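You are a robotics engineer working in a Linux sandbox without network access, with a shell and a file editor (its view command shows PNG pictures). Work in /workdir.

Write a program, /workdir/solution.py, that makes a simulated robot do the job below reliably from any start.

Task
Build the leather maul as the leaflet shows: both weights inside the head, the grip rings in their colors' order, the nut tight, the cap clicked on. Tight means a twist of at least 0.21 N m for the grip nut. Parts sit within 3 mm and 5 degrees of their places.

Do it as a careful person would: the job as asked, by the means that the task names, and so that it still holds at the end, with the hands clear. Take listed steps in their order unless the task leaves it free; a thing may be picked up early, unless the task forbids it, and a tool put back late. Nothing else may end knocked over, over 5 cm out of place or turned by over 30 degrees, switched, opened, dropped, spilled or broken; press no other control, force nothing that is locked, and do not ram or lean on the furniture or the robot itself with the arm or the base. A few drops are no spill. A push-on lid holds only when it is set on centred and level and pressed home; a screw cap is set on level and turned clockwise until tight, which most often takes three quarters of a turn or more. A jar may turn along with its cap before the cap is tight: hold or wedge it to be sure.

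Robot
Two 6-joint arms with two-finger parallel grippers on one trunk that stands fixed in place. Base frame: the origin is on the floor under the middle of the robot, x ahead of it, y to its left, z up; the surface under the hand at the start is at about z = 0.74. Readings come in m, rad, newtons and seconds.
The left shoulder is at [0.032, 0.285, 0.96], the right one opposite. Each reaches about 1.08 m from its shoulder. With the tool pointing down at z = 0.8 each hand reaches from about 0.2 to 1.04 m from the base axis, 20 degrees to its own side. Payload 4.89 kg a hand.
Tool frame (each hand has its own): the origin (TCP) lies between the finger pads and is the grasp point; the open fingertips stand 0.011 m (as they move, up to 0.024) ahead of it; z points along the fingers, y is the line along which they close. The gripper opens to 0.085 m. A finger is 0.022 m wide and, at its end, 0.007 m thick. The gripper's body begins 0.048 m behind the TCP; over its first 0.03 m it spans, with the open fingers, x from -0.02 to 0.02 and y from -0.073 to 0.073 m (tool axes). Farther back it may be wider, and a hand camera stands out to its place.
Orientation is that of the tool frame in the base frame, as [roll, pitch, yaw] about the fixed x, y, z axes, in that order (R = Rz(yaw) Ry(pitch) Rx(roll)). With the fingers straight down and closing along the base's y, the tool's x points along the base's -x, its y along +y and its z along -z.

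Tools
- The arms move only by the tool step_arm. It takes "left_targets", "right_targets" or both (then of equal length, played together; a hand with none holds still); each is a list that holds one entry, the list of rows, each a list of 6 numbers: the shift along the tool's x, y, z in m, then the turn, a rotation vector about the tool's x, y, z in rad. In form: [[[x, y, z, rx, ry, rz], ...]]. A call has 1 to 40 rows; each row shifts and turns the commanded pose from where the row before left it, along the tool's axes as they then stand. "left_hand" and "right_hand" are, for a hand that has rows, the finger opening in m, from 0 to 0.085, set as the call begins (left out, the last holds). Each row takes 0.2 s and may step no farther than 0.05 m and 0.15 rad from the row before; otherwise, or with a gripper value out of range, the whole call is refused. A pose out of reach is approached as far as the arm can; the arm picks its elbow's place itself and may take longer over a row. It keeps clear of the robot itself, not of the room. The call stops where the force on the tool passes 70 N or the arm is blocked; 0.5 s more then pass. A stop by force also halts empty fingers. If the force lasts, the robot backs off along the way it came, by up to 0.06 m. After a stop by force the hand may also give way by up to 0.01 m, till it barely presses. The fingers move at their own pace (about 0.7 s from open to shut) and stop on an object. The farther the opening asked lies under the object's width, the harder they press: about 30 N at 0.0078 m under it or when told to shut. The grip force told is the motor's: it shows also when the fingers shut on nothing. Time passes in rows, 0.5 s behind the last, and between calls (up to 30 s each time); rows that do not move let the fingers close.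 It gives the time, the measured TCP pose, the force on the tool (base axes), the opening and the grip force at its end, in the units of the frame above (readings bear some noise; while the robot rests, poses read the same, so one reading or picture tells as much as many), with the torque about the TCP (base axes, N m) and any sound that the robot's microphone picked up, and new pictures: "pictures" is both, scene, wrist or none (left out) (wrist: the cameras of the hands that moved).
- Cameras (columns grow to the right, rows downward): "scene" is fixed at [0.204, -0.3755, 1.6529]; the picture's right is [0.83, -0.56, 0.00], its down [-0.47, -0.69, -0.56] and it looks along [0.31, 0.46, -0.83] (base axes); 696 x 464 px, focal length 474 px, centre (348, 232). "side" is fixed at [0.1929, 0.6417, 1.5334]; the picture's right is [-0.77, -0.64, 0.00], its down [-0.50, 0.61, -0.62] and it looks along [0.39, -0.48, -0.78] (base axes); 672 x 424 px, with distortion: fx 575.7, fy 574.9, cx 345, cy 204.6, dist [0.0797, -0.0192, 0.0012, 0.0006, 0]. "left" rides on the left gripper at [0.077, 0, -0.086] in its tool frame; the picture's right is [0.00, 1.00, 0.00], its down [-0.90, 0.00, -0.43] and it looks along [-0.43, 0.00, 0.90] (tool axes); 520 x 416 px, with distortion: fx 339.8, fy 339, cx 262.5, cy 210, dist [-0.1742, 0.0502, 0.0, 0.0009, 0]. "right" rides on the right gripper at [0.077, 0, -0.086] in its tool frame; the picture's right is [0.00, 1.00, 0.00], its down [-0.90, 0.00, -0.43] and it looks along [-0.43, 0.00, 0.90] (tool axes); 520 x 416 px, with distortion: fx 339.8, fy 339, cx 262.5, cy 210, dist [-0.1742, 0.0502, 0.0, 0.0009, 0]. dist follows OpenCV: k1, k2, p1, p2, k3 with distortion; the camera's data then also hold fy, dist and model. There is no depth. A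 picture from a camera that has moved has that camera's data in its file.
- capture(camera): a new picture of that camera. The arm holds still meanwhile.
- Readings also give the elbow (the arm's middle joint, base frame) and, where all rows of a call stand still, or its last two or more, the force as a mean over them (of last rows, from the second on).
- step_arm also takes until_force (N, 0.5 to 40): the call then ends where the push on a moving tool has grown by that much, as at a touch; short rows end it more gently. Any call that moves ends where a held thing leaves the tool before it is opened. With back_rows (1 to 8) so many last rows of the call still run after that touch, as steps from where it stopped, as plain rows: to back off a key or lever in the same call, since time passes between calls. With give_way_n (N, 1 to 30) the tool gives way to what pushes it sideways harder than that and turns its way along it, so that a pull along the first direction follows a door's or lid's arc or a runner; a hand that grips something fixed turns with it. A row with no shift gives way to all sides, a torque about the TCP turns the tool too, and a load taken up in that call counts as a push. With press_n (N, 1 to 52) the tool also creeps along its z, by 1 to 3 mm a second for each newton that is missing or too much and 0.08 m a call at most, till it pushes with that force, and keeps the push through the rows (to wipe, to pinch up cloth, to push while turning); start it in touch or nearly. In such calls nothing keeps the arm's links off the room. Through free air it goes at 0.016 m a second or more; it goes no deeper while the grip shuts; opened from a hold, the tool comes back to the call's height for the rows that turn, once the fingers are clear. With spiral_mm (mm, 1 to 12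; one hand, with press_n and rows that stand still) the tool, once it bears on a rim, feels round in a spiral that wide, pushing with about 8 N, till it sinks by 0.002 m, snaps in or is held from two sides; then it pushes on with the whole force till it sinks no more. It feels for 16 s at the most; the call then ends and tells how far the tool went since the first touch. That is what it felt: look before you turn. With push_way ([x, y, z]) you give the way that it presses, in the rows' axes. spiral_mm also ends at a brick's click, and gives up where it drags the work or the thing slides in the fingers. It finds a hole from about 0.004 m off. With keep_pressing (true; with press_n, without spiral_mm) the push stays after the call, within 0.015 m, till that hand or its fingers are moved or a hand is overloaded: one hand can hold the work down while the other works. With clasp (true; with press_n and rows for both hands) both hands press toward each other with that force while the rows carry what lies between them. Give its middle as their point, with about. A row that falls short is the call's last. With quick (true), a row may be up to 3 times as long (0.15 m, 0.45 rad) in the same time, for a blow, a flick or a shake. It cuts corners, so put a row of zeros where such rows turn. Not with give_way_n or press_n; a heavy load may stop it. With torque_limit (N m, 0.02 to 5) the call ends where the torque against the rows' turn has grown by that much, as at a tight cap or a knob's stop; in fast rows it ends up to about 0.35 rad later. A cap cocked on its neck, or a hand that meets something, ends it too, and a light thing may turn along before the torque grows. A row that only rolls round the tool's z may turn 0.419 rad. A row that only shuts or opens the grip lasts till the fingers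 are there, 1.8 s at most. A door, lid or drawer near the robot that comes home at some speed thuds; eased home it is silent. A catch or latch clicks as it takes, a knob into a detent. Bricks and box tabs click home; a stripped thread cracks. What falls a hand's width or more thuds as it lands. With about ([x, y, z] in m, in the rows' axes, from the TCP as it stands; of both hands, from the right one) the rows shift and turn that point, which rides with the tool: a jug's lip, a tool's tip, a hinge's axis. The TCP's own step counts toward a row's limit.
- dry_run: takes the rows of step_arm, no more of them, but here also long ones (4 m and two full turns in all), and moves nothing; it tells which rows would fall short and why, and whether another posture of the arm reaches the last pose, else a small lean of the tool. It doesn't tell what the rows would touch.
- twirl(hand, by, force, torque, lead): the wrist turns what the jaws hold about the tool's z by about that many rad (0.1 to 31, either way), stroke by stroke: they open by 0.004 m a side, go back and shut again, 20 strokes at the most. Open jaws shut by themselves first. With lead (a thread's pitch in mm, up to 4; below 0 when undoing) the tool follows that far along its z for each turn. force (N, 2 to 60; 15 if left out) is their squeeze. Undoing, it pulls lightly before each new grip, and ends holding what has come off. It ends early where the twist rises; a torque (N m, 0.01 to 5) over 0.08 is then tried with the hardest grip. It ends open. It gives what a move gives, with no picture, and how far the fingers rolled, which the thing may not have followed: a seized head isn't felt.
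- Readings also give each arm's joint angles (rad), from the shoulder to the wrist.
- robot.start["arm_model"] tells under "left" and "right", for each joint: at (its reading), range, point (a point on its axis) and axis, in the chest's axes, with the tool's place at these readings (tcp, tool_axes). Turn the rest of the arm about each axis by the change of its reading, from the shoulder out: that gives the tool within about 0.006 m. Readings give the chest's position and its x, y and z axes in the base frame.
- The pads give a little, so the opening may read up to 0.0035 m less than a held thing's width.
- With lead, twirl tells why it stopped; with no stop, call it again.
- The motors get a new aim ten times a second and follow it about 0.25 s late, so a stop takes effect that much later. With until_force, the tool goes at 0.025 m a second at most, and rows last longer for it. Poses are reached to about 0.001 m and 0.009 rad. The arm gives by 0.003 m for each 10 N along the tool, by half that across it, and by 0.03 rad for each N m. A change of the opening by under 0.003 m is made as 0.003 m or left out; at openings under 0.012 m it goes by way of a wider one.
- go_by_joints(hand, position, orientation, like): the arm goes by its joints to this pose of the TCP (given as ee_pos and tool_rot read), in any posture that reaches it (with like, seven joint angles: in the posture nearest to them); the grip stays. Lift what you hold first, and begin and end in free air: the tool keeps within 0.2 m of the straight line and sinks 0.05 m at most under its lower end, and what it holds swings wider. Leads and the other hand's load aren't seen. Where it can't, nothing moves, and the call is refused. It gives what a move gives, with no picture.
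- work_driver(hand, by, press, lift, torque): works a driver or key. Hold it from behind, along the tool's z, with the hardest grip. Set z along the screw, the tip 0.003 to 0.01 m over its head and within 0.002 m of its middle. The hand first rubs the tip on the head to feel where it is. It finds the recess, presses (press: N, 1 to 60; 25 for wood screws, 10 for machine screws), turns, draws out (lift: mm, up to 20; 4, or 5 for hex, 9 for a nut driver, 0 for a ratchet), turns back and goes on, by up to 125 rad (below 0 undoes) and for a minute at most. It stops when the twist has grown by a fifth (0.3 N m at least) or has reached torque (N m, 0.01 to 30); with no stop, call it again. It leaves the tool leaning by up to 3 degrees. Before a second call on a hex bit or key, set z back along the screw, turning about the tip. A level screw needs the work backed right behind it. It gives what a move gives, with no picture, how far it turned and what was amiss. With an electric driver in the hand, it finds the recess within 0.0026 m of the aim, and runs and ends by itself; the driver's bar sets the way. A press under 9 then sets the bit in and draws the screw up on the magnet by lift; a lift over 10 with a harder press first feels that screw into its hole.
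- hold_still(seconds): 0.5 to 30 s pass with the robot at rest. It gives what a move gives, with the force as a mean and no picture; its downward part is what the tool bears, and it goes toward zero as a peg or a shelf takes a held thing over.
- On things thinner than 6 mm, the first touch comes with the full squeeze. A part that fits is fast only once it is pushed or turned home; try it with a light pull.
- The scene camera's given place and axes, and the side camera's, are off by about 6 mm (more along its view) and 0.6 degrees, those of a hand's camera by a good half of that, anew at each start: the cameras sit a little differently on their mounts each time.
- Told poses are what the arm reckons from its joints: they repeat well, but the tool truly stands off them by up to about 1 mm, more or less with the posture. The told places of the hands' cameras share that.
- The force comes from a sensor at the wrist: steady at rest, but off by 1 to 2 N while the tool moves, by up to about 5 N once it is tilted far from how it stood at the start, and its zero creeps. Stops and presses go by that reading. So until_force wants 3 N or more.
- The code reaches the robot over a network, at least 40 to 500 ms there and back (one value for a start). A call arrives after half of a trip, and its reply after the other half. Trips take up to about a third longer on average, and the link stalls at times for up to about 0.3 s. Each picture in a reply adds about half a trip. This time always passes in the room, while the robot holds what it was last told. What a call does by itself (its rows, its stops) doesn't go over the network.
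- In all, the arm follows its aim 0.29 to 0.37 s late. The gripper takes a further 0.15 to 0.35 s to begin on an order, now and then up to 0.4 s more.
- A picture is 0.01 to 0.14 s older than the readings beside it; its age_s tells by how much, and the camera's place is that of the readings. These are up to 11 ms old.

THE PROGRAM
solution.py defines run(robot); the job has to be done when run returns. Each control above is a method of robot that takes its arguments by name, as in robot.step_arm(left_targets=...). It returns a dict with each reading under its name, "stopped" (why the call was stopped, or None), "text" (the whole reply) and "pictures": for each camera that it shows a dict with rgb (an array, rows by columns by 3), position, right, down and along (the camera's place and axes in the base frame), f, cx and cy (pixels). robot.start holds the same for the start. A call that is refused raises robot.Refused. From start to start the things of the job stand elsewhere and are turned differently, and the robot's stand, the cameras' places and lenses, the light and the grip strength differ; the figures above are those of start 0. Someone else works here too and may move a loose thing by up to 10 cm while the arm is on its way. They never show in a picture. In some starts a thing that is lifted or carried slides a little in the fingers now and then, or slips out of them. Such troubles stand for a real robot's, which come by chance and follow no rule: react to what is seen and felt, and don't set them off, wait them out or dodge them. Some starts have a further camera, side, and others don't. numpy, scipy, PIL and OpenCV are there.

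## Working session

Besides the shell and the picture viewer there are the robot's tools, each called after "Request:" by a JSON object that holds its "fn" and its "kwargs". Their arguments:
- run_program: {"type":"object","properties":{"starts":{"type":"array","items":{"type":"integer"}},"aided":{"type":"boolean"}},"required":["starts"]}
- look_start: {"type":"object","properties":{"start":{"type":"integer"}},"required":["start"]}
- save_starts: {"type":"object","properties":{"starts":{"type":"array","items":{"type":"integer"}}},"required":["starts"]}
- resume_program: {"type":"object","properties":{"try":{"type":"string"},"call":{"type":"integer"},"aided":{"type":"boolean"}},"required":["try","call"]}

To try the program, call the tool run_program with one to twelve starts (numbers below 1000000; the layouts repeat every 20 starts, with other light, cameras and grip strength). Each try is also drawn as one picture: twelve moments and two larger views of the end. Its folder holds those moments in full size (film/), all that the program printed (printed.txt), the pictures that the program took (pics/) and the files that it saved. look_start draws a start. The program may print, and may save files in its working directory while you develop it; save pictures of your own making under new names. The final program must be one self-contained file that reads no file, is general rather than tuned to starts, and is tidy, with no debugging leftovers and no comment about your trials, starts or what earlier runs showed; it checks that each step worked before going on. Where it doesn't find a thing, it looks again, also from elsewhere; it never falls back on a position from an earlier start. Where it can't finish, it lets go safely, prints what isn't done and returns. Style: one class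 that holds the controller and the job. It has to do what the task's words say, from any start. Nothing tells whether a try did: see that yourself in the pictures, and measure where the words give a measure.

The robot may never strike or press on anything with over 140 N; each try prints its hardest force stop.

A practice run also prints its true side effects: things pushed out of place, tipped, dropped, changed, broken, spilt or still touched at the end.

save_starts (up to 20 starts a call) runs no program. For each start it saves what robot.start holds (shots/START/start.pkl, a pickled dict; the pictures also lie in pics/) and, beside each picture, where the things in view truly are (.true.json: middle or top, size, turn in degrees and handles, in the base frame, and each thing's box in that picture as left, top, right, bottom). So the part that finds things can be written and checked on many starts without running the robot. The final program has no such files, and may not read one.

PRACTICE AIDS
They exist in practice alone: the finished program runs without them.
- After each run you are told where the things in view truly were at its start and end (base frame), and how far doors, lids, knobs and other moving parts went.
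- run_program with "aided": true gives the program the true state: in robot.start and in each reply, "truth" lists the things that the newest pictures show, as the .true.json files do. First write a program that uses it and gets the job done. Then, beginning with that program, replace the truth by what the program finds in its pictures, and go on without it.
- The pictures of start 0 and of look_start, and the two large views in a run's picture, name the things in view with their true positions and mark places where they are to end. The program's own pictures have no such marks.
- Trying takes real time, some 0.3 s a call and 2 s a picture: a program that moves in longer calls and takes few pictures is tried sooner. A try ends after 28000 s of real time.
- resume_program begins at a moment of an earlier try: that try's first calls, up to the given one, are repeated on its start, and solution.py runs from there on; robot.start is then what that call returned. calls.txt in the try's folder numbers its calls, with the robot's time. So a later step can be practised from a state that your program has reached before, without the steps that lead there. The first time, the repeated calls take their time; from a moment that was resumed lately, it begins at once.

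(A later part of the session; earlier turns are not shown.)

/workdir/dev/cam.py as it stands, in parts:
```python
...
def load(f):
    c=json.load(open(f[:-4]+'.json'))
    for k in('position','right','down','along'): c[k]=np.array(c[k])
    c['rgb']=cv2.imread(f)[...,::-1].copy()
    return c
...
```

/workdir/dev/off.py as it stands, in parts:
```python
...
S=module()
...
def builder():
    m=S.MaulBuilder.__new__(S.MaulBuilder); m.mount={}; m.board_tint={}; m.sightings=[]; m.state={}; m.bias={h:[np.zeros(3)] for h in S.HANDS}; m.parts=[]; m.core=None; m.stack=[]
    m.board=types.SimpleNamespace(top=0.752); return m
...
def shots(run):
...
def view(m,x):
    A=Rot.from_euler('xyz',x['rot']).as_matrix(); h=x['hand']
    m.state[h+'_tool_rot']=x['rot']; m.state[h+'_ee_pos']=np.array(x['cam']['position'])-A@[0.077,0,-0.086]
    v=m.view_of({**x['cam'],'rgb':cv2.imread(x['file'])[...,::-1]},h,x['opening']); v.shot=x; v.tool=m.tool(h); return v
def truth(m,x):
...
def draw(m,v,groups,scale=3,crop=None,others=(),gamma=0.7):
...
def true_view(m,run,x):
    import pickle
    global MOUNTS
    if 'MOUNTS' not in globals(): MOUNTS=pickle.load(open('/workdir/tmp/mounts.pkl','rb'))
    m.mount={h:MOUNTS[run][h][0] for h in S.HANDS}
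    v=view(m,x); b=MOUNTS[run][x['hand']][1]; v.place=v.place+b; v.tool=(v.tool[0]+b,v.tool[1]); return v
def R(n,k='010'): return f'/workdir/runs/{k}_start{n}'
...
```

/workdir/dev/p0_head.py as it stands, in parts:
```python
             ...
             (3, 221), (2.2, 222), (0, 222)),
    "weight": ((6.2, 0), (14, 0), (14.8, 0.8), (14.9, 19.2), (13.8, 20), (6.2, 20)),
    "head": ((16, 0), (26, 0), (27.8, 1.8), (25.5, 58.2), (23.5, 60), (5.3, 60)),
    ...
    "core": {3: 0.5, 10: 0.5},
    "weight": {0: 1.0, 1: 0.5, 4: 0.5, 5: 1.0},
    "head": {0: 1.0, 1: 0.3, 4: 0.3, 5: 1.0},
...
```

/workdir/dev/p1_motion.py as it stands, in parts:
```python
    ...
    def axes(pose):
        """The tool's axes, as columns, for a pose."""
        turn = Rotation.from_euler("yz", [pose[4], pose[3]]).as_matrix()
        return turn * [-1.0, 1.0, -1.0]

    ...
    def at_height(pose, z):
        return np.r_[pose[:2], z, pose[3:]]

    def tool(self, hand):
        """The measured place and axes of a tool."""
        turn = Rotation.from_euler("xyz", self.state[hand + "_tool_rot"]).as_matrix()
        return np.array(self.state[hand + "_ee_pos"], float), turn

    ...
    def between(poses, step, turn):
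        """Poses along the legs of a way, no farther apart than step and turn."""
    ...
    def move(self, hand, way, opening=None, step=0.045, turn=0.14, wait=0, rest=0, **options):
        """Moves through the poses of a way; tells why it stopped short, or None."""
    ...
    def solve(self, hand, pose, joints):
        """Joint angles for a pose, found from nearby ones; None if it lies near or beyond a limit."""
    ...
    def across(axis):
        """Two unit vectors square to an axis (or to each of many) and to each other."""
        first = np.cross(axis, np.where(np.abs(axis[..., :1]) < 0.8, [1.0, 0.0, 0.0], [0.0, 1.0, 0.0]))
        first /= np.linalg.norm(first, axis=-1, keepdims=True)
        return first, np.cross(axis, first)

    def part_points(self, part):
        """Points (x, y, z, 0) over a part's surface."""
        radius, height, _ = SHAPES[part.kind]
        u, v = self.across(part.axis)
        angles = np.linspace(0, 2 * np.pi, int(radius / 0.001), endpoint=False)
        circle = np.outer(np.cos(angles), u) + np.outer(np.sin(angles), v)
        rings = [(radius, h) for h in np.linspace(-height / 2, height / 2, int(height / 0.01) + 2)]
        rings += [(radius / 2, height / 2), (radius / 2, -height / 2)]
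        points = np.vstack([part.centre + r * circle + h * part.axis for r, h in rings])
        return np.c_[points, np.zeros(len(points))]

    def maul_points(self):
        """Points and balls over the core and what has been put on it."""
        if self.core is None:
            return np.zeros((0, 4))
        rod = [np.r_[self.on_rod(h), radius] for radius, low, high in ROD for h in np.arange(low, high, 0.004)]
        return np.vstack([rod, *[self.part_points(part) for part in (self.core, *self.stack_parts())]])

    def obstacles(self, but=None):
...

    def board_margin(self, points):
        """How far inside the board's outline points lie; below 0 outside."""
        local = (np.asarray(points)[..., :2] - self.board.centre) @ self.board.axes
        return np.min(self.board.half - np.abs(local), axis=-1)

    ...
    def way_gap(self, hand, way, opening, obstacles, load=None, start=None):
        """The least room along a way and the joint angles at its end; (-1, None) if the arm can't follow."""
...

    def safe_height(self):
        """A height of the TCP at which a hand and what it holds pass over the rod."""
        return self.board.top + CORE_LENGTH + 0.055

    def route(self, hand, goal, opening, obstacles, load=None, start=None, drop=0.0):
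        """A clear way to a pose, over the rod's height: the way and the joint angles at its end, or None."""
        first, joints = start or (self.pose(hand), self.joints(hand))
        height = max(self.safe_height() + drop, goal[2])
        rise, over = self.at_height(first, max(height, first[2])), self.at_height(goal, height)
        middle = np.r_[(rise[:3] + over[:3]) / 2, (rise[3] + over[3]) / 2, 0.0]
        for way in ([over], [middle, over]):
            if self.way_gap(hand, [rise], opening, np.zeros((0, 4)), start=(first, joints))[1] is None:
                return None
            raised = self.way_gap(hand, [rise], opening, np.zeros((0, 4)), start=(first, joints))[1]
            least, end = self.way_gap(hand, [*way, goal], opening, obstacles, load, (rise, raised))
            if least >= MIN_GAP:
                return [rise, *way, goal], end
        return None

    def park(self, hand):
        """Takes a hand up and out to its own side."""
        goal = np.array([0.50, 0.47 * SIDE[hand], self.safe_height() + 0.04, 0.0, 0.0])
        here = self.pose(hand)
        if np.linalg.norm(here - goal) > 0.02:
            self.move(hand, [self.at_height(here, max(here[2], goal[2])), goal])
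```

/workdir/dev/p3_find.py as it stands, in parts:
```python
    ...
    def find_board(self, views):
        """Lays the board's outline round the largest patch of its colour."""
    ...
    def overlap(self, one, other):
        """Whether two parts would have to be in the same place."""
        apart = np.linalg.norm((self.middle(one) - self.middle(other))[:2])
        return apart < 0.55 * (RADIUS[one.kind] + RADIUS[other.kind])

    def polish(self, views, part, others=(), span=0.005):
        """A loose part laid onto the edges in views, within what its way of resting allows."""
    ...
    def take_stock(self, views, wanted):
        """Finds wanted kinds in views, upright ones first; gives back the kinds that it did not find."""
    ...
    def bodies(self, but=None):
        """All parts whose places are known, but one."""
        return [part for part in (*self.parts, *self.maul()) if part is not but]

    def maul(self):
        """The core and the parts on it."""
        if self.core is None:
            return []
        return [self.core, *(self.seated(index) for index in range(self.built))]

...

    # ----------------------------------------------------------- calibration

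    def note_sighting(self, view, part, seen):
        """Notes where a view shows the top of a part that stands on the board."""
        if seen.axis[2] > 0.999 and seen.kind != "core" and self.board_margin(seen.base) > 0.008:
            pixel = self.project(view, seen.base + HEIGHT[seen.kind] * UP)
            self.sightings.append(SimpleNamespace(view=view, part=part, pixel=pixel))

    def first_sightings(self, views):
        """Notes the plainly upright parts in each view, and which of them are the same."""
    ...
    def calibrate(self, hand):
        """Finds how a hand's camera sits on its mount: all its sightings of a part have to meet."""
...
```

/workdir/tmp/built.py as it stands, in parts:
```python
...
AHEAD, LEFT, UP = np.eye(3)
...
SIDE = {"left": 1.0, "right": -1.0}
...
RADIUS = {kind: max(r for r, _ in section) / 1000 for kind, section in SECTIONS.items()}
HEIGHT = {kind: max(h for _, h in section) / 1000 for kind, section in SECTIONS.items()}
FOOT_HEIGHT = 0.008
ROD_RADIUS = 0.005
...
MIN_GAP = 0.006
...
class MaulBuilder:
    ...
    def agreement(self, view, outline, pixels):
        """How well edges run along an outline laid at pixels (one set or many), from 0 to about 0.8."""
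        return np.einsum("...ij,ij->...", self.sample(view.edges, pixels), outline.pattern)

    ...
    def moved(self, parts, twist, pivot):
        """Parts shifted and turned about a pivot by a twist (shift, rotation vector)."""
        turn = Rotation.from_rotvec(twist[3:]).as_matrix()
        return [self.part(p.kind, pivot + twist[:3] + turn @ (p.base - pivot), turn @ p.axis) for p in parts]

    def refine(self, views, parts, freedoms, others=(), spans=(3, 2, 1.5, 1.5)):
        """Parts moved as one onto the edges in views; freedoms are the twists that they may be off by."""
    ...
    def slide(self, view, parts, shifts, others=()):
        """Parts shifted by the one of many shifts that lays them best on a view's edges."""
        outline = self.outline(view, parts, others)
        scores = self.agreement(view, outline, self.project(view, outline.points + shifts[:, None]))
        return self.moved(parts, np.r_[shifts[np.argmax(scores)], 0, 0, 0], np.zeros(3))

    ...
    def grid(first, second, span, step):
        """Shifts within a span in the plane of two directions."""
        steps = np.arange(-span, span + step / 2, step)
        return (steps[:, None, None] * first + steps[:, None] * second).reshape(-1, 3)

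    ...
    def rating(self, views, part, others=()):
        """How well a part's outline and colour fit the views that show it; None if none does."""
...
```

View /workdir/tmp/a.png

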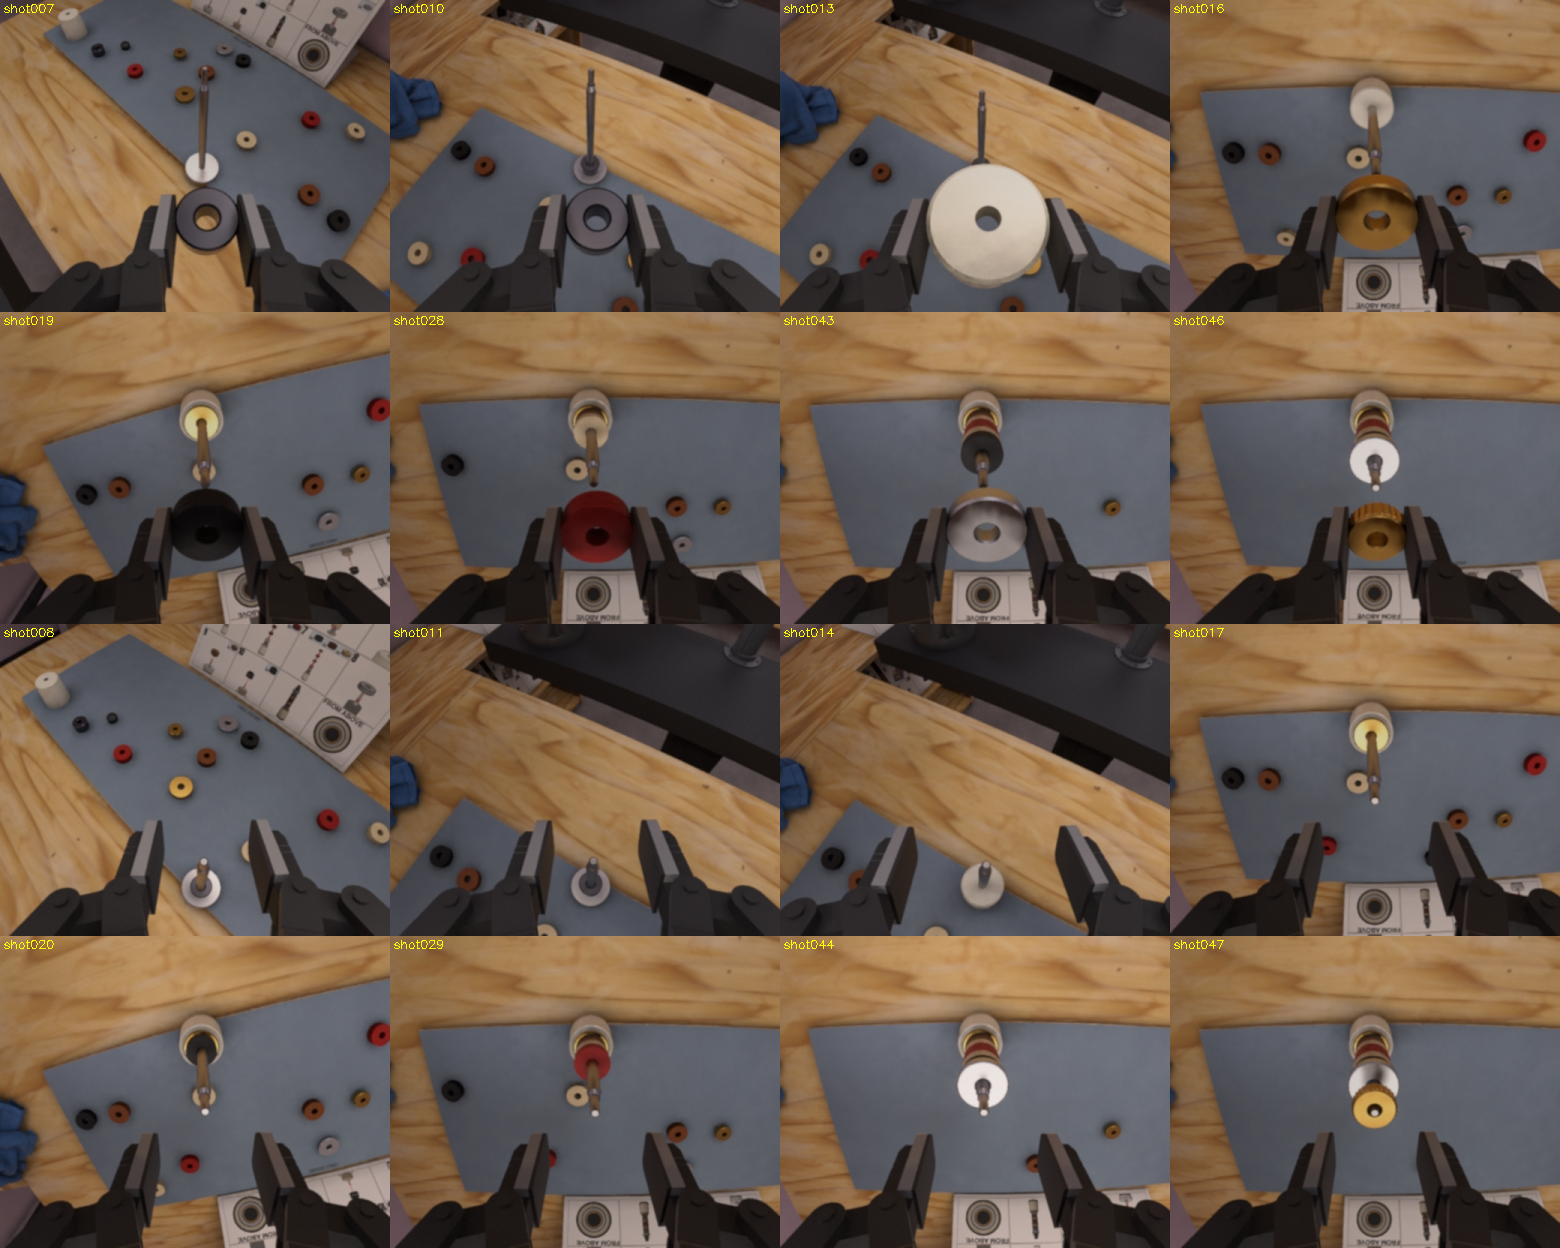

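```bash
cd /workdir; python3 - <<'E'
import re
s=open('dev/p1_motion.py').read()
a=s.index('    def part_points(self, part):'); b=s.index('    def board_margin(self, points):')
s=s[:a]+'''    def part_points(self, part):
        """Points and balls (x, y, z, radius) over a part's surface."""
        radius, height = RADIUS[part.kind], FOOT_HEIGHT if part.kind == "core" else HEIGHT[part.kind]
        u, v = self.across(part.axis)
        angles = np.linspace(0, 2 * np.pi, int(radius / 0.001), endpoint=False)
        circle = np.outer(np.cos(angles), u) + np.outer(np.sin(angles), v)
        rings = [(radius, h) for h in np.linspace(0, height, int(height / 0.01) + 2)]
        points = np.vstack([part.base + r * circle + h * part.axis
                            for r, h in [*rings, (radius / 2, 0), (radius / 2, height)]])
        rod = np.arange(HEIGHT[part.kind] - ROD_RADIUS, height, -0.004)
        return np.vstack([np.c_[points, np.zeros(len(points))],
                          np.c_[part.base + np.outer(rod, part.axis), np.full(len(rod), ROD_RADIUS)]])

    def obstacles(self, but=None):
        """Points and balls over all known parts but one."""
        return np.vstack([np.zeros((0, 4)), *[self.part_points(part) for part in self.bodies(but)]])

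'''+s[b:]
a=s.index('    def safe_height(self):')
s=s[:a]+'''    def safe_height(self):
        """A height of the TCP at which a hand passes over the rod."""
        return self.board.top + HEIGHT["core"] + 0.055

    def route(self, hand, goal, opening, obstacles, load=None, start=None):
        """A clear way to a pose, over the rod's height: the way and the joint angles at its end, or None."""
        first, joints = start or (self.pose(hand), self.joints(hand))
        hangs = 0.0 if load is None else -np.min(load[:, :3] @ self.axes(goal)[2]) - 0.025
        height = max(self.safe_height() + max(hangs, 0.0), goal[2])
        rise, over = self.at_height(first, max(height, first[2])), self.at_height(goal, height)
        for pose in self.between([first, rise], 0.04, 0.12):
            joints = self.solve(hand, pose, joints)
            if joints is None:
                return None
        middle = np.r_[(rise[:4] + over[:4]) / 2, 0.0]
        for way in ([over, goal], [middle, over, goal]):
            least, end = self.way_gap(hand, way, opening, obstacles, load, (rise, joints))
            if least >= MIN_GAP:
                return [rise, *way], end
        return None

    def park(self, hand):
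        """Takes a hand up and out to its own side."""
        goal = np.array([0.50, 0.47 * SIDE[hand], self.safe_height() + 0.04, 0.0, 0.0])
        here = self.pose(hand)
        if np.linalg.norm(here - goal) > 0.03:
            self.move(hand, [self.at_height(here, max(here[2], goal[2])), goal])
'''
open('dev/p1_motion.py','w').write(s)
s=open('dev/p3_find.py').read()
a=s.index('    # ----------------------------------------------------------- calibration')
s=s[:a]+'''    def in_tool(self, part, place, axes):
        """A part as it lies in a tool's frame."""
        return self.part(part.kind, (part.base - place) @ axes, part.axis @ axes)

    def in_base(self, held, place, axes):
        """Where a held part is when the tool has this place and these axes."""
        return self.part(held.kind, place + axes @ held.base, axes @ held.axis)

    def fit_held(self, view, held):
        """How a held part lies between the pads by a view, and how well it fits there."""
        x, y, z = view.tool[1].T
        freedoms = [np.r_[0.002 * x, 0, 0, 0], np.r_[0.0005 * y, 0, 0, 0], np.r_[0.002 * z, 0, 0, 0],
                    np.r_[0, 0, 0, 0.02 * y]]
        part, fits = self.in_base(held, *view.tool), []
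        for turn, span, doubt in ((0.0, 0.0, 0.0), (0.0, 0.009, 0.03), (-0.2, 0.006, 0.06), (0.2, 0.006, 0.06)):
            guess = self.moved([part], np.r_[0, 0, 0, turn * y], self.middle(part))
            if span:
                guess = self.slide(view, guess, self.grid(x, z, span, 0.0006))
            guess = self.refine([view], guess, freedoms, spans=(4, 3, 2, 2, 1.5))
            outline = self.outline(view, guess)
            fits.append((self.agreement(view, outline, outline.pixels) - doubt, guess[0]))
        score, part = max(fits, key=lambda fit: fit[0])
        return self.in_tool(part, *view.tool), score

    def fit_maul(self, view, others=(), span=0.004):
        """Lays the maul onto a view's edges, no farther than span from where it was; tells whether it fits."""
        others = [*self.parts, *others]
        parts = self.slide(view, self.maul(), self.grid(AHEAD, LEFT, span, min(span / 4, 0.002)), others)
        parts = self.refine([view], parts, [np.r_[0.002 * way, 0, 0, 0] for way in (AHEAD, LEFT)], others)
        outline = self.outline(view, parts, others)
        self.score = self.agreement(view, outline, outline.pixels)
        fits = outline.share > 0.25 and self.agreement(view, outline, outline.pixels) > 0.25
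        if fits:
            self.core.base = parts[0].base
        return fits

    def height_on_rod(self, view, kind, low, high):
        """The height on the rod at which a view shows a part of a kind best, and its rating there."""
        heights = np.arange(low, high, 0.0005)
        scores = []
        for height in heights:
            outline = self.outline(view, [self.part(kind, self.on_rod(height))], [self.core])
            scores.append(self.agreement(view, outline, outline.pixels))
        return heights, np.array(scores)

    def on_rod(self, height):
        return self.core.base + height * self.core.axis

'''+s[a:]
open('dev/p3_find.py','w').write(s)
E
cat > tmp/hf.py <<'E'
import sys,pickle,os,time; sys.path.insert(0,'/workdir/dev')
from off import *
MO=pickle.load(open('/workdir/tmp/mounts.pkl','rb'))
def V(m,x):
    v=view(m,x); A=v.tool[1]; v.place=np.array(x['pos'])+A@[0.077,0,-0.086]; v.tool=(np.array(x['pos']),A); return v
for n in sys.argv[1:]:
    run=R(n); m=builder(); m.built=0; t=time.time(); sh=shots(run)
    Vs=[V(m,x) for x in sh if x['tag']=='survey']
    m.find_board(Vs); m.first_sightings(Vs)
    for h in S.HANDS: m.calibrate(h)
    m.find_board(Vs); left=m.take_stock(Vs,('core',)+S.ORDER)
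    for s in m.sightings:
        s.part=next((p for p in m.parts if p.kind==s.part.kind and m.overlap(p,s.part)),s.part)
    print('==',n,left,round(time.time()-t))
    for x in sh:
        h=x['hand']; tag=x['tag'].split(' ',1)
        if tag[0]=='survey' or tag[0]=='lost': continue
        k=tag[1]; v=V(m,x); T=truth(m,x); t=time.time()
        if tag[0]=='near':
            for p in m.parts:
                if m.outline(v,[p],m.bodies(p)).share>0.9:
                    q=m.polish([v],p,m.bodies(p),0.004); r=m.rating([v],q,m.bodies(p))
                    if r and r>0.45: m.note_sighting(v,p,q); p.base=q.base
                    else: print('   low',p.kind,r)
            m.calibrate(h)
        if tag[0]=='held':
            m.built=x['n']
            tp=[p for p in T if p.kind==k and p.base[2]>0.85 and np.linalg.norm(p.base-v.tool[0])<0.09]
            tc=[p for p in T if p.kind=='core']
            if not tp: continue
            tp=min(tp,key=lambda p:np.linalg.norm(p.base-v.tool[0]))
            old=[p for p in m.parts if p.kind==k]
            still=[p for p in T if p.kind==k and p.base[2]<0.76]
            nx=[y for y in sh[:x['i']] if y['tag']=='near '+k][-1]
            if old: o=min(old,key=lambda p:np.linalg.norm(p.base[:2]-nx['pos'][:2])); m.parts=[p for p in m.parts if p is not o]
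            held=m.in_tool(tp,*v.tool); held.base[1]=0; held.base+=np.random.randn(3)*[0.0007,0,0.0015]
            f,sc=m.fit_held(v,held); fb=m.in_base(f,*v.tool)
            ok=m.fit_maul(v,[fb])
            d=np.r_[v.tool[1][:2,1][::-1]*[1,-1]]; M=np.array([d,v.tool[1][:2,1]])
            eh=M@(fb.base-tp.base)[:2]*1000; ec=M@(m.core.base-tc[0].base)[:2]*1000 if tc else np.full(2,np.nan)
            print(f'{k:10s}',h[0],f'sc {sc:.2f} tilt {np.degrees(np.arccos(fb.axis[2])):.1f} eh',eh.round(1),f'{(fb.base-tp.base)[2]*1000:.1f}',f'maul {m.score:.2f} ec',ec.round(1),'rel',(eh-ec).round(1),f'{time.time()-t:.1f}s')
    print('    mount err',*[a for h in S.HANDS for a in((m.mount[h][0]-MO[run][h][0][0])*1000,np.degrees(Rot.from_matrix(m.mount[h][1]@MO[run][h][0][1].T).as_rotvec()))])
E
export OMP_NUM_THREADS=1; (python3 tmp/hf.py 0 3 > tmp/o1.txt 2>&1 &  python3 tmp/hf.py 8 10 > tmp/o2.txt 2>&1; wait); cat tmp/o1.txt tmp/o2.txt
```

```text
== 0 [] 23
weight     l sc 0.68 tilt 0.2 eh [0.2 0.4] -0.9 maul 0.66 ec [-0.9 -0.2] rel [1.1 0.6] 0.3s
weight     l sc 0.77 tilt 0.6 eh [ 0.8 -0.3] -0.0 maul 0.59 ec [ 0.9 -0.2] rel [-0.2 -0.1] 0.3s
head       l sc 0.67 tilt 0.4 eh [-0.   0.5] -0.7 maul 0.37 ec [0.4 0.6] rel [-0.5 -0.1] 0.5s
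collar     l sc 0.74 tilt 1.1 eh [0.3 0.9] -0.1 maul 0.70 ec [0.5 0.8] rel [-0.2  0.1] 0.9s
black ring l sc 0.80 tilt 0.9 eh [0.5 0.2] 0.0 maul 0.65 ec [-0.1  0.8] rel [ 0.5 -0.6] 0.4s
brown ring r sc 0.73 tilt 0.6 eh [1.  1.2] 0.4 maul 0.65 ec [0.4 1.1] rel [0.6 0.1] 0.5s
cream ring r sc 0.62 tilt 0.3 eh [0.7 0.6] 0.2 maul 0.62 ec [0.6 0.7] rel [ 0.2 -0.1] 0.2s
red ring   l sc 0.76 tilt 0.7 eh [0.6 0.1] -0.0 maul 0.59 ec [-0.   0.6] rel [ 0.6 -0.4] 1.1s
red ring   r sc 0.75 tilt 0.2 eh [0.2 1. ] 0.4 maul 0.64 ec [0.2 0.8] rel [-0.   0.2] 1.4s
cream ring r sc 0.71 tilt 0.1 eh [0.5 1. ] 0.3 maul 0.63 ec [0.9 0.6] rel [-0.5  0.5] 0.3s
black ring r sc 0.81 tilt 0.2 eh [0.7 0.9] 0.5 maul 0.58 ec [0.3 1.2] rel [ 0.4 -0.3] 0.9s
pommel     l sc 0.73 tilt 0.3 eh [0.2 0.5] 0.4 maul 0.58 ec [0.8 0.7] rel [-0.6 -0.2] 1.6s
   low brown ring 0.003479581628215096
nut        l sc 0.75 tilt 0.1 eh [-0.  1.] -0.4 maul 0.53 ec [0.1 0.7] rel [-0.2  0.4] 0.9s
    mount err [ 0.02  0.66 -0.33] [ 0.08 -0.01 -0.04] [-0.34  0.01  0.01] [-0.03  0.05  0.03]
== 3 [] 20
weight     l sc 0.75 tilt 0.2 eh [ 0.9 -0.1] -0.2 maul 0.68 ec [1.4 0.5] rel [-0.5 -0.5] 0.2s
weight     l sc 0.68 tilt 10.9 eh [-4.2 -0.3] -2.8 maul 0.60 ec [0.3 0.1] rel [-4.5 -0.3] 0.2s
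head       l sc 0.64 tilt 0.1 eh [ 1.1 -1.3] -0.5 maul 0.34 ec [ 0.9 -0.7] rel [ 0.2 -0.7] 0.3s
collar     l sc 0.74 tilt 1.0 eh [-0.5 -0.8] 0.0 maul 0.71 ec [ 0.2 -0.8] rel [-0.8  0. ] 0.3s
brown ring r sc 0.69 tilt 0.3 eh [ 0.2 -0.3] -0.3 maul 0.60 ec [ 0.3 -0.7] rel [-0.2  0.4] 0.2s
cream ring r sc 0.60 tilt 0.4 eh [-0.  -0.6] 0.2 maul 0.62 ec [ 0.3 -0.6] rel [-0.4  0. ] 0.2s
red ring   r sc 0.73 tilt 0.1 eh [ 0.1 -0.5] -0.5 maul 0.55 ec [-0.2 -0.4] rel [ 0.2 -0.1] 0.2s
red ring   r sc 0.74 tilt 0.3 eh [-0.  -0.6] -1.0 maul 0.62 ec [-0.1 -0.6] rel [ 0.1 -0. ] 0.3s
cream ring r sc 0.63 tilt 0.7 eh [-0.1 -0.6] -0.3 maul 0.60 ec [ 0.4 -0.5] rel [-0.5 -0.1] 0.2s
   low black ring 0.008249365983446366
brown ring r sc 0.68 tilt 0.0 eh [ 0.2 -0.6] -1.1 maul 0.60 ec [ 0.2 -0.6] rel [-0.  0.] 0.2s
black ring r sc 0.74 tilt 0.3 eh [-0.3 -0.2] -0.5 maul 0.59 ec [-0.3 -0.3] rel [0.  0.1] 0.2s
pommel     l sc 0.67 tilt 0.1 eh [ 0.5 -0.4] -0.2 maul 0.61 ec [ 0.2 -0.2] rel [ 0.3 -0.2] 0.2s
nut        l sc 0.67 tilt 0.1 eh [ 0.2 -0.1] -0.0 maul 0.52 ec [-0.1 -0.4] rel [0.3 0.3] 0.2s
    mount err [-0.6   0.57 -0.47] [ 0.03  0.1  -0.07] [-0.02  0.29  0.57] [-0.01 -0.03  0.03]
== 8 [] 24
weight     l sc 0.57 tilt 11.1 eh [-4.6 -0.5] -6.1 maul 0.58 ec [-0.6 -0. ] rel [-4.  -0.5] 0.2s
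weight     l sc 0.54 tilt 11.3 eh [-4.7 -0.2] -6.9 maul 0.54 ec [-0.2  0.4] rel [-4.5 -0.6] 0.5s
head       l sc 0.40 tilt 0.8 eh [-0.5 -0.6] -2.8 maul 0.27 ec [ 0.2 -0.3] rel [-0.7 -0.4] 2.2s
collar     l sc 0.71 tilt 0.8 eh [-0.1  0.1] -0.5 maul 0.70 ec [0.7 0.4] rel [-0.8 -0.3] 0.4s
black ring l sc 0.76 tilt 0.1 eh [0.7 0. ] -1.4 maul 0.66 ec [1.  0.1] rel [-0.3 -0. ] 0.9s
brown ring r sc 0.74 tilt 1.0 eh [-1.4  0.4] 0.8 maul 0.66 ec [-0.9  0. ] rel [-0.5  0.4] 0.2s
cream ring r sc 0.73 tilt 0.6 eh [-0.9 -0.7] 0.8 maul 0.64 ec [-0.2 -0. ] rel [-0.7 -0.7] 0.3s
red ring   r sc 0.73 tilt 0.0 eh [-1.1 -1. ] 0.4 maul 0.62 ec [-0.7 -0.6] rel [-0.4 -0.4] 0.3s
red ring   r sc 0.75 tilt 0.7 eh [-0.6 -0.1] 0.3 maul 0.65 ec [-0.2 -0.2] rel [-0.4  0.1] 0.8s
cream ring r sc 0.71 tilt 0.5 eh [-1.7 -0.2] 0.7 maul 0.64 ec [-0.5 -0.1] rel [-1.2 -0.1] 1.5s
brown ring l sc 0.73 tilt 0.5 eh [-0.2  0.4] -0.9 maul 0.61 ec [0.6 0.1] rel [-0.7  0.3] 0.4s
black ring r sc 0.79 tilt 0.7 eh [-0.8 -0.3] 0.4 maul 0.64 ec [-0.7 -0.4] rel [-0.   0.2] 0.5s
pommel     l sc 0.74 tilt 0.2 eh [-0.1  0.6] -0.4 maul 0.64 ec [ 0.8 -0.1] rel [-0.9  0.7] 2.0s
nut        l sc 0.72 tilt 0.1 eh [ 0.9 -0.2] -1.4 maul 0.61 ec [1.1 0. ] rel [-0.3 -0.2] 0.6s
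    mount err [-0.41 -0.17 -0.23] [-0.1   0.09 -0.17] [-0.09 -0.41 -0.17] [-0.1  -0.03 -0.  ]
== 10 [] 19
weight     l sc 0.67 tilt 0.0 eh [1.  0.6] 0.8 maul 0.68 ec [0.5 1.2] rel [ 0.6 -0.6] 0.2s
weight     l sc 0.66 tilt 0.3 eh [-0.1  1.3] 1.2 maul 0.64 ec [0.  0.9] rel [-0.2  0.3] 0.2s
head       l sc 0.61 tilt 0.6 eh [0.8 0.8] 0.4 maul 0.34 ec [-0.8  1.6] rel [ 1.6 -0.7] 0.3s
collar     l sc 0.75 tilt 0.7 eh [-0.5  0.9] 0.3 maul 0.67 ec [0.2 0.8] rel [-0.7  0.1] 0.1s
black ring r sc 0.77 tilt 0.0 eh [-0.3  0.2] 0.6 maul 0.63 ec [0.2 0.5] rel [-0.5 -0.3] 0.1s
brown ring r sc 0.68 tilt 0.1 eh [0.3 0.1] -0.4 maul 0.62 ec [0.3 0.4] rel [-0.  -0.4] 0.2s
cream ring r sc 0.64 tilt 0.0 eh [-0.6 -0.2] 0.5 maul 0.60 ec [0.5 0.4] rel [-1.1 -0.6] 0.3s
red ring   r sc 0.73 tilt 0.4 eh [0.3 0.2] -0.4 maul 0.58 ec [0.5 0.7] rel [-0.2 -0.5] 0.2s
red ring   r sc 0.73 tilt 0.5 eh [0.1 0. ] -0.9 maul 0.60 ec [-0.3  0.3] rel [ 0.4 -0.3] 0.2s
cream ring r sc 0.65 tilt 0.4 eh [0.3 0.3] -0.2 maul 0.60 ec [-0.   0.6] rel [ 0.3 -0.3] 0.2s
brown ring r sc 0.71 tilt 1.0 eh [-0.1  0.7] -0.4 maul 0.60 ec [0.1 0.5] rel [-0.2  0.2] 0.2s
black ring r sc 0.78 tilt 0.9 eh [0.3 0.6] -0.0 maul 0.60 ec [-0.4  0.6] rel [ 0.7 -0. ] 0.4s
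pommel     r sc 0.73 tilt 0.1 eh [0.  0.3] 0.6 maul 0.64 ec [-0.3  0.3] rel [ 0.3 -0. ] 0.3s
nut        r sc 0.71 tilt 0.0 eh [0.2 0.6] -0.1 maul 0.61 ec [0.4 0.3] rel [-0.2  0.3] 0.3s
    mount err [ 0.18  0.92 -0.37] [ 0.15 -0.01  0.02] [-0.31 -0.44  0.2 ] [-0.08  0.05  0.01]
```

```bash
cd /workdir; cat > tmp/ov3.py <<'E'
import sys,pickle,os,time; sys.path.insert(0,'/workdir/dev')
from off import *
ims=[]
for n,k,j in [(8,'weight',0),(8,'weight',1),(3,'weight',1),(0,'weight',0),(8,'head',0),(10,'head',0)]:
    run=R(n); m=builder(); m.built=0; sh=shots(run)
    x=[x for x in sh if x['tag']=='held '+k][j]; v=true_view(m,run,x); T=truth(m,x)
    tp=min([p for p in T if p.kind==k],key=lambda p:np.linalg.norm(p.base-v.tool[0]))
    crop=(205,230,335,360) if k=='weight' else (170,190,370,390)
    a=draw(m,v,[],4,crop,gamma=0.5); b=draw(m,v,[[tp]],4,crop,gamma=0.5)
    o=m.outline(v,[tp]); print(n,k,m.agreement(v,o,o.pixels),tp.tilt)
    ims.append(np.vstack([cv2.resize(a,(390,390)),cv2.resize(b,(390,390))]))
cv2.imwrite('tmp/a.png',np.vstack([np.hstack(ims[:3]),np.hstack(ims[3:])]))
E
python3 tmp/ov3.py
```

```text
8 weight 0.5076367168023537 1
8 weight 0.5708522678043784 1
3 weight 0.6615140277452838 1
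0 weight 0.49701186808170195 0
8 head 0.5391222040387674 0
10 head 0.4494703944493988 1
```

View /workdir/tmp/a.png

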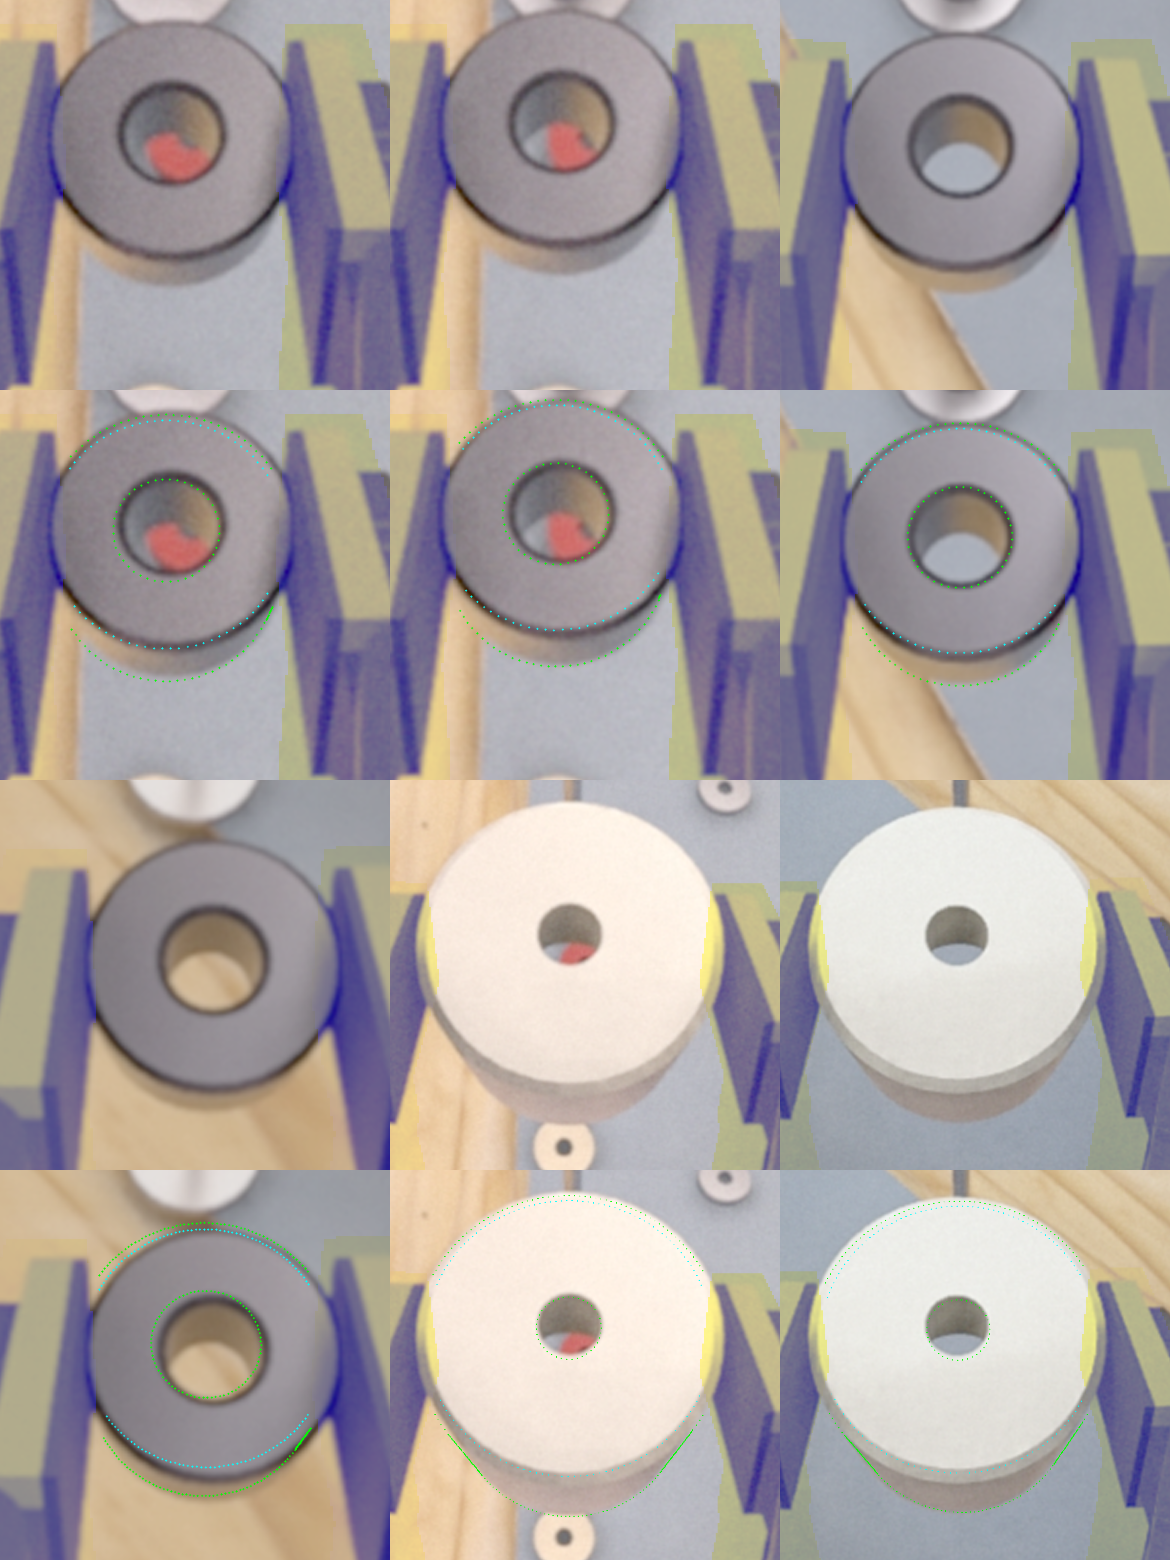

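```bash
cd /workdir; cat runs/010_*/log.txt runs/007*/log.txt | grep '^in hand' | awk '{print $NF}' | sort -n | uniq -c; cat runs/010_*/log.txt | grep '^in hand' | python3 -c "
import sys,re,numpy as np
for l in sys.stdin:
    v=[float(x) for x in re.findall(r'-?\d+\.?\d*',l)]
    d=np.array(v[3:6])-v[:3]
    if np.linalg.norm(d)>1.8 or v[6]>1: print(v[:3],d.round(1),v[6])
"
python3 - <<'E'
s=open('/workdir/dev/p0_head.py').read()
s=s.replace('"weight": ((6.2, 0), (14, 0), (14.8, 0.8), (14.9, 19.2), (13.8, 20), (6.2, 20)),','"weight": ((5.4, 0.9), (6.3, 0), (14, 0), (14.9, 0.9), (14.9, 19.1), (14, 20), (6.3, 20), (5.4, 19.1)),')
s=s.replace('"weight": {0: 1.0, 1: 0.5, 4: 0.5, 5: 1.0},','"weight": {0: 0.7, 1: 1.0, 2: 0.7, 3: 0.7, 4: 0.7, 5: 0.7, 6: 1.0, 7: 0.7},')
open('/workdir/dev/p0_head.py','w').write(s)
s=open('/workdir/dev/p3_find.py').read()
s=s.replace("((0.0, 0.0, 0.0), (0.0, 0.009, 0.03), (-0.2, 0.006, 0.06), (0.2, 0.006, 0.06))","((0.0, 0.0, 0.0), (0.0, 0.009, 0.04), (-0.2, 0.006, 0.2), (0.2, 0.006, 0.2))")
open('/workdir/dev/p3_find.py','w').write(s)
E
export OMP_NUM_THREADS=1; (python3 tmp/hf.py 0 3 2 9 11 > tmp/o1.txt 2>&1 &  python3 tmp/hf.py 8 10 12 13 16 > tmp/o2.txt 2>&1; wait); cat tmp/o1.txt tmp/o2.txt | grep -E '^(==|weight|head|   low|Trace|.*Error)'
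```

```text
    101 0
     39 1
[-0.9, 0.0, 19.3] [0.  0.  2.6] 0.0
[-0.2, 0.0, 18.2] [-0.1 -0.1 -2.7] 1.0
[-0.3, 0.0, 18.1] [-0.2 -0.4 -3.4] 0.0
== 0 [] 8
weight     l sc 0.73 tilt 0.3 eh [0.1 0.2] -0.6 maul 0.66 ec [-0.8 -0.2] rel [0.9 0.4] 0.2s
weight     l sc 0.69 tilt 0.5 eh [ 0.7 -0.4] -0.2 maul 0.57 ec [ 0.9 -0.3] rel [-0.2 -0.1] 0.1s
head       l sc 0.66 tilt 0.5 eh [0.  0.4] -0.6 maul 0.31 ec [0.4 0.6] rel [-0.4 -0.2] 0.1s
   low brown ring 0.003520872455047814
== 3 [] 8
weight     l sc 0.73 tilt 0.0 eh [ 0.5 -0. ] -1.0 maul 0.68 ec [1.4 0.5] rel [-0.9 -0.5] 0.1s
weight     l sc 0.71 tilt 0.6 eh [-0.4 -0.2] -0.7 maul 0.59 ec [0.3 0.1] rel [-0.7 -0.3] 0.1s
head       l sc 0.64 tilt 0.1 eh [ 1.1 -1.2] -0.6 maul 0.29 ec [ 0.9 -0.6] rel [ 0.2 -0.6] 0.2s
   low black ring 0.008207940464699557
== 2 [] 8
weight     l sc 0.69 tilt 0.3 eh [-1.4  0.7] 1.0 maul 0.48 ec [-1.8  0.6] rel [0.3 0.1] 0.1s
weight     l sc 0.69 tilt 1.2 eh [-1.4  0.8] 1.3 maul 0.46 ec [-0.2  0.2] rel [-1.2  0.6] 0.1s
head       l sc 0.54 tilt 0.4 eh [-0.6  1. ] 2.9 maul 0.18 ec [-0.2  0.2] rel [-0.4  0.8] 0.1s
== 9 [] 13
weight     l sc 0.75 tilt 0.2 eh [ 0.7 -0.2] -0.5 maul 0.67 ec [0.8 0.4] rel [-0.1 -0.6] 0.1s
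weight     l sc 0.74 tilt 0.3 eh [-0.1 -0.4] 1.0 maul 0.60 ec [0.5 0.5] rel [-0.5 -0.9] 0.1s
head       l sc 0.60 tilt 0.1 eh [-0.  -0.5] 0.5 maul 0.28 ec [-0.7 -0.2] rel [ 0.7 -0.3] 0.1s
   low collar 0.16282643243156114
== 11 [] 13
weight     l sc 0.73 tilt 0.0 eh [ 0.8 -0.5] 0.2 maul 0.67 ec [ 1.1 -1. ] rel [-0.3  0.5] 0.1s
   low weight 0.046340992862659275
weight     l sc 0.70 tilt 0.2 eh [ 0.2 -1.2] 0.5 maul 0.55 ec [-0.2 -1.4] rel [0.4 0.2] 0.1s
head       l sc 0.56 tilt 0.1 eh [-0.3 -0.5] 0.6 maul 0.27 ec [-1.2 -0.8] rel [0.9 0.3] 0.1s
== 8 [] 9
weight     l sc 0.49 tilt 0.7 eh [-0.4 -0.2] -3.8 maul 0.59 ec [-0.6  0. ] rel [ 0.2 -0.2] 0.1s
weight     l sc 0.44 tilt 0.0 eh [-0.5  0.2] -4.6 maul 0.54 ec [-0.3  0.4] rel [-0.2 -0.2] 0.2s
head       l sc 0.40 tilt 0.8 eh [-0.5 -0.4] -2.8 maul 0.23 ec [-0.3  0.4] rel [-0.1 -0.8] 0.2s
== 10 [] 8
weight     l sc 0.68 tilt 0.3 eh [0.8 0.6] 0.7 maul 0.68 ec [0.5 1.2] rel [ 0.3 -0.6] 0.1s
weight     l sc 0.68 tilt 0.0 eh [-0.3  1.4] 0.8 maul 0.64 ec [-0.1  1. ] rel [-0.3  0.4] 0.1s
head       l sc 0.67 tilt 0.4 eh [0.9 1. ] 0.8 maul 0.28 ec [-0.8  1.6] rel [ 1.7 -0.6] 0.1s
== 12 ['black ring'] 14
weight     l sc 0.70 tilt 0.0 eh [0.5 0.2] 1.1 maul 0.63 ec [0.9 0.9] rel [-0.4 -0.6] 0.1s
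weight     l sc 0.67 tilt 0.6 eh [-0.4  0.8] 0.1 maul 0.61 ec [-0.9  1.1] rel [ 0.5 -0.3] 0.1s
head       l sc 0.68 tilt 0.4 eh [0.2 0.9] 0.9 maul 0.24 ec [0.2 1.4] rel [ 0.1 -0.5] 0.1s
== 13 [] 8
weight     l sc 0.75 tilt 0.0 eh [ 0.7 -1.4] 0.9 maul 0.66 ec [ 1.2 -1.1] rel [-0.6 -0.3] 0.1s
weight     l sc 0.69 tilt 0.2 eh [ 0.5 -0.8] 1.0 maul 0.59 ec [ 1.2 -0.6] rel [-0.6 -0.3] 0.1s
head       l sc 0.58 tilt 0.1 eh [-0.  0.] 0.3 maul 0.28 ec [-0.8 -0.5] rel [0.7 0.5] 0.2s
== 16 [] 8
weight     l sc 0.71 tilt 0.2 eh [0.  0.9] -0.8 maul 0.65 ec [-0.3  0.3] rel [0.3 0.6] 0.1s
weight     l sc 0.68 tilt 0.2 eh [-0.4  0.6] -0.5 maul 0.60 ec [0.  0.9] rel [-0.4 -0.2] 0.1s
head       l sc 0.68 tilt 0.0 eh [-0.2  0.1] -0.7 maul 0.23 ec [0.  0.9] rel [-0.3 -0.8] 0.2s
```

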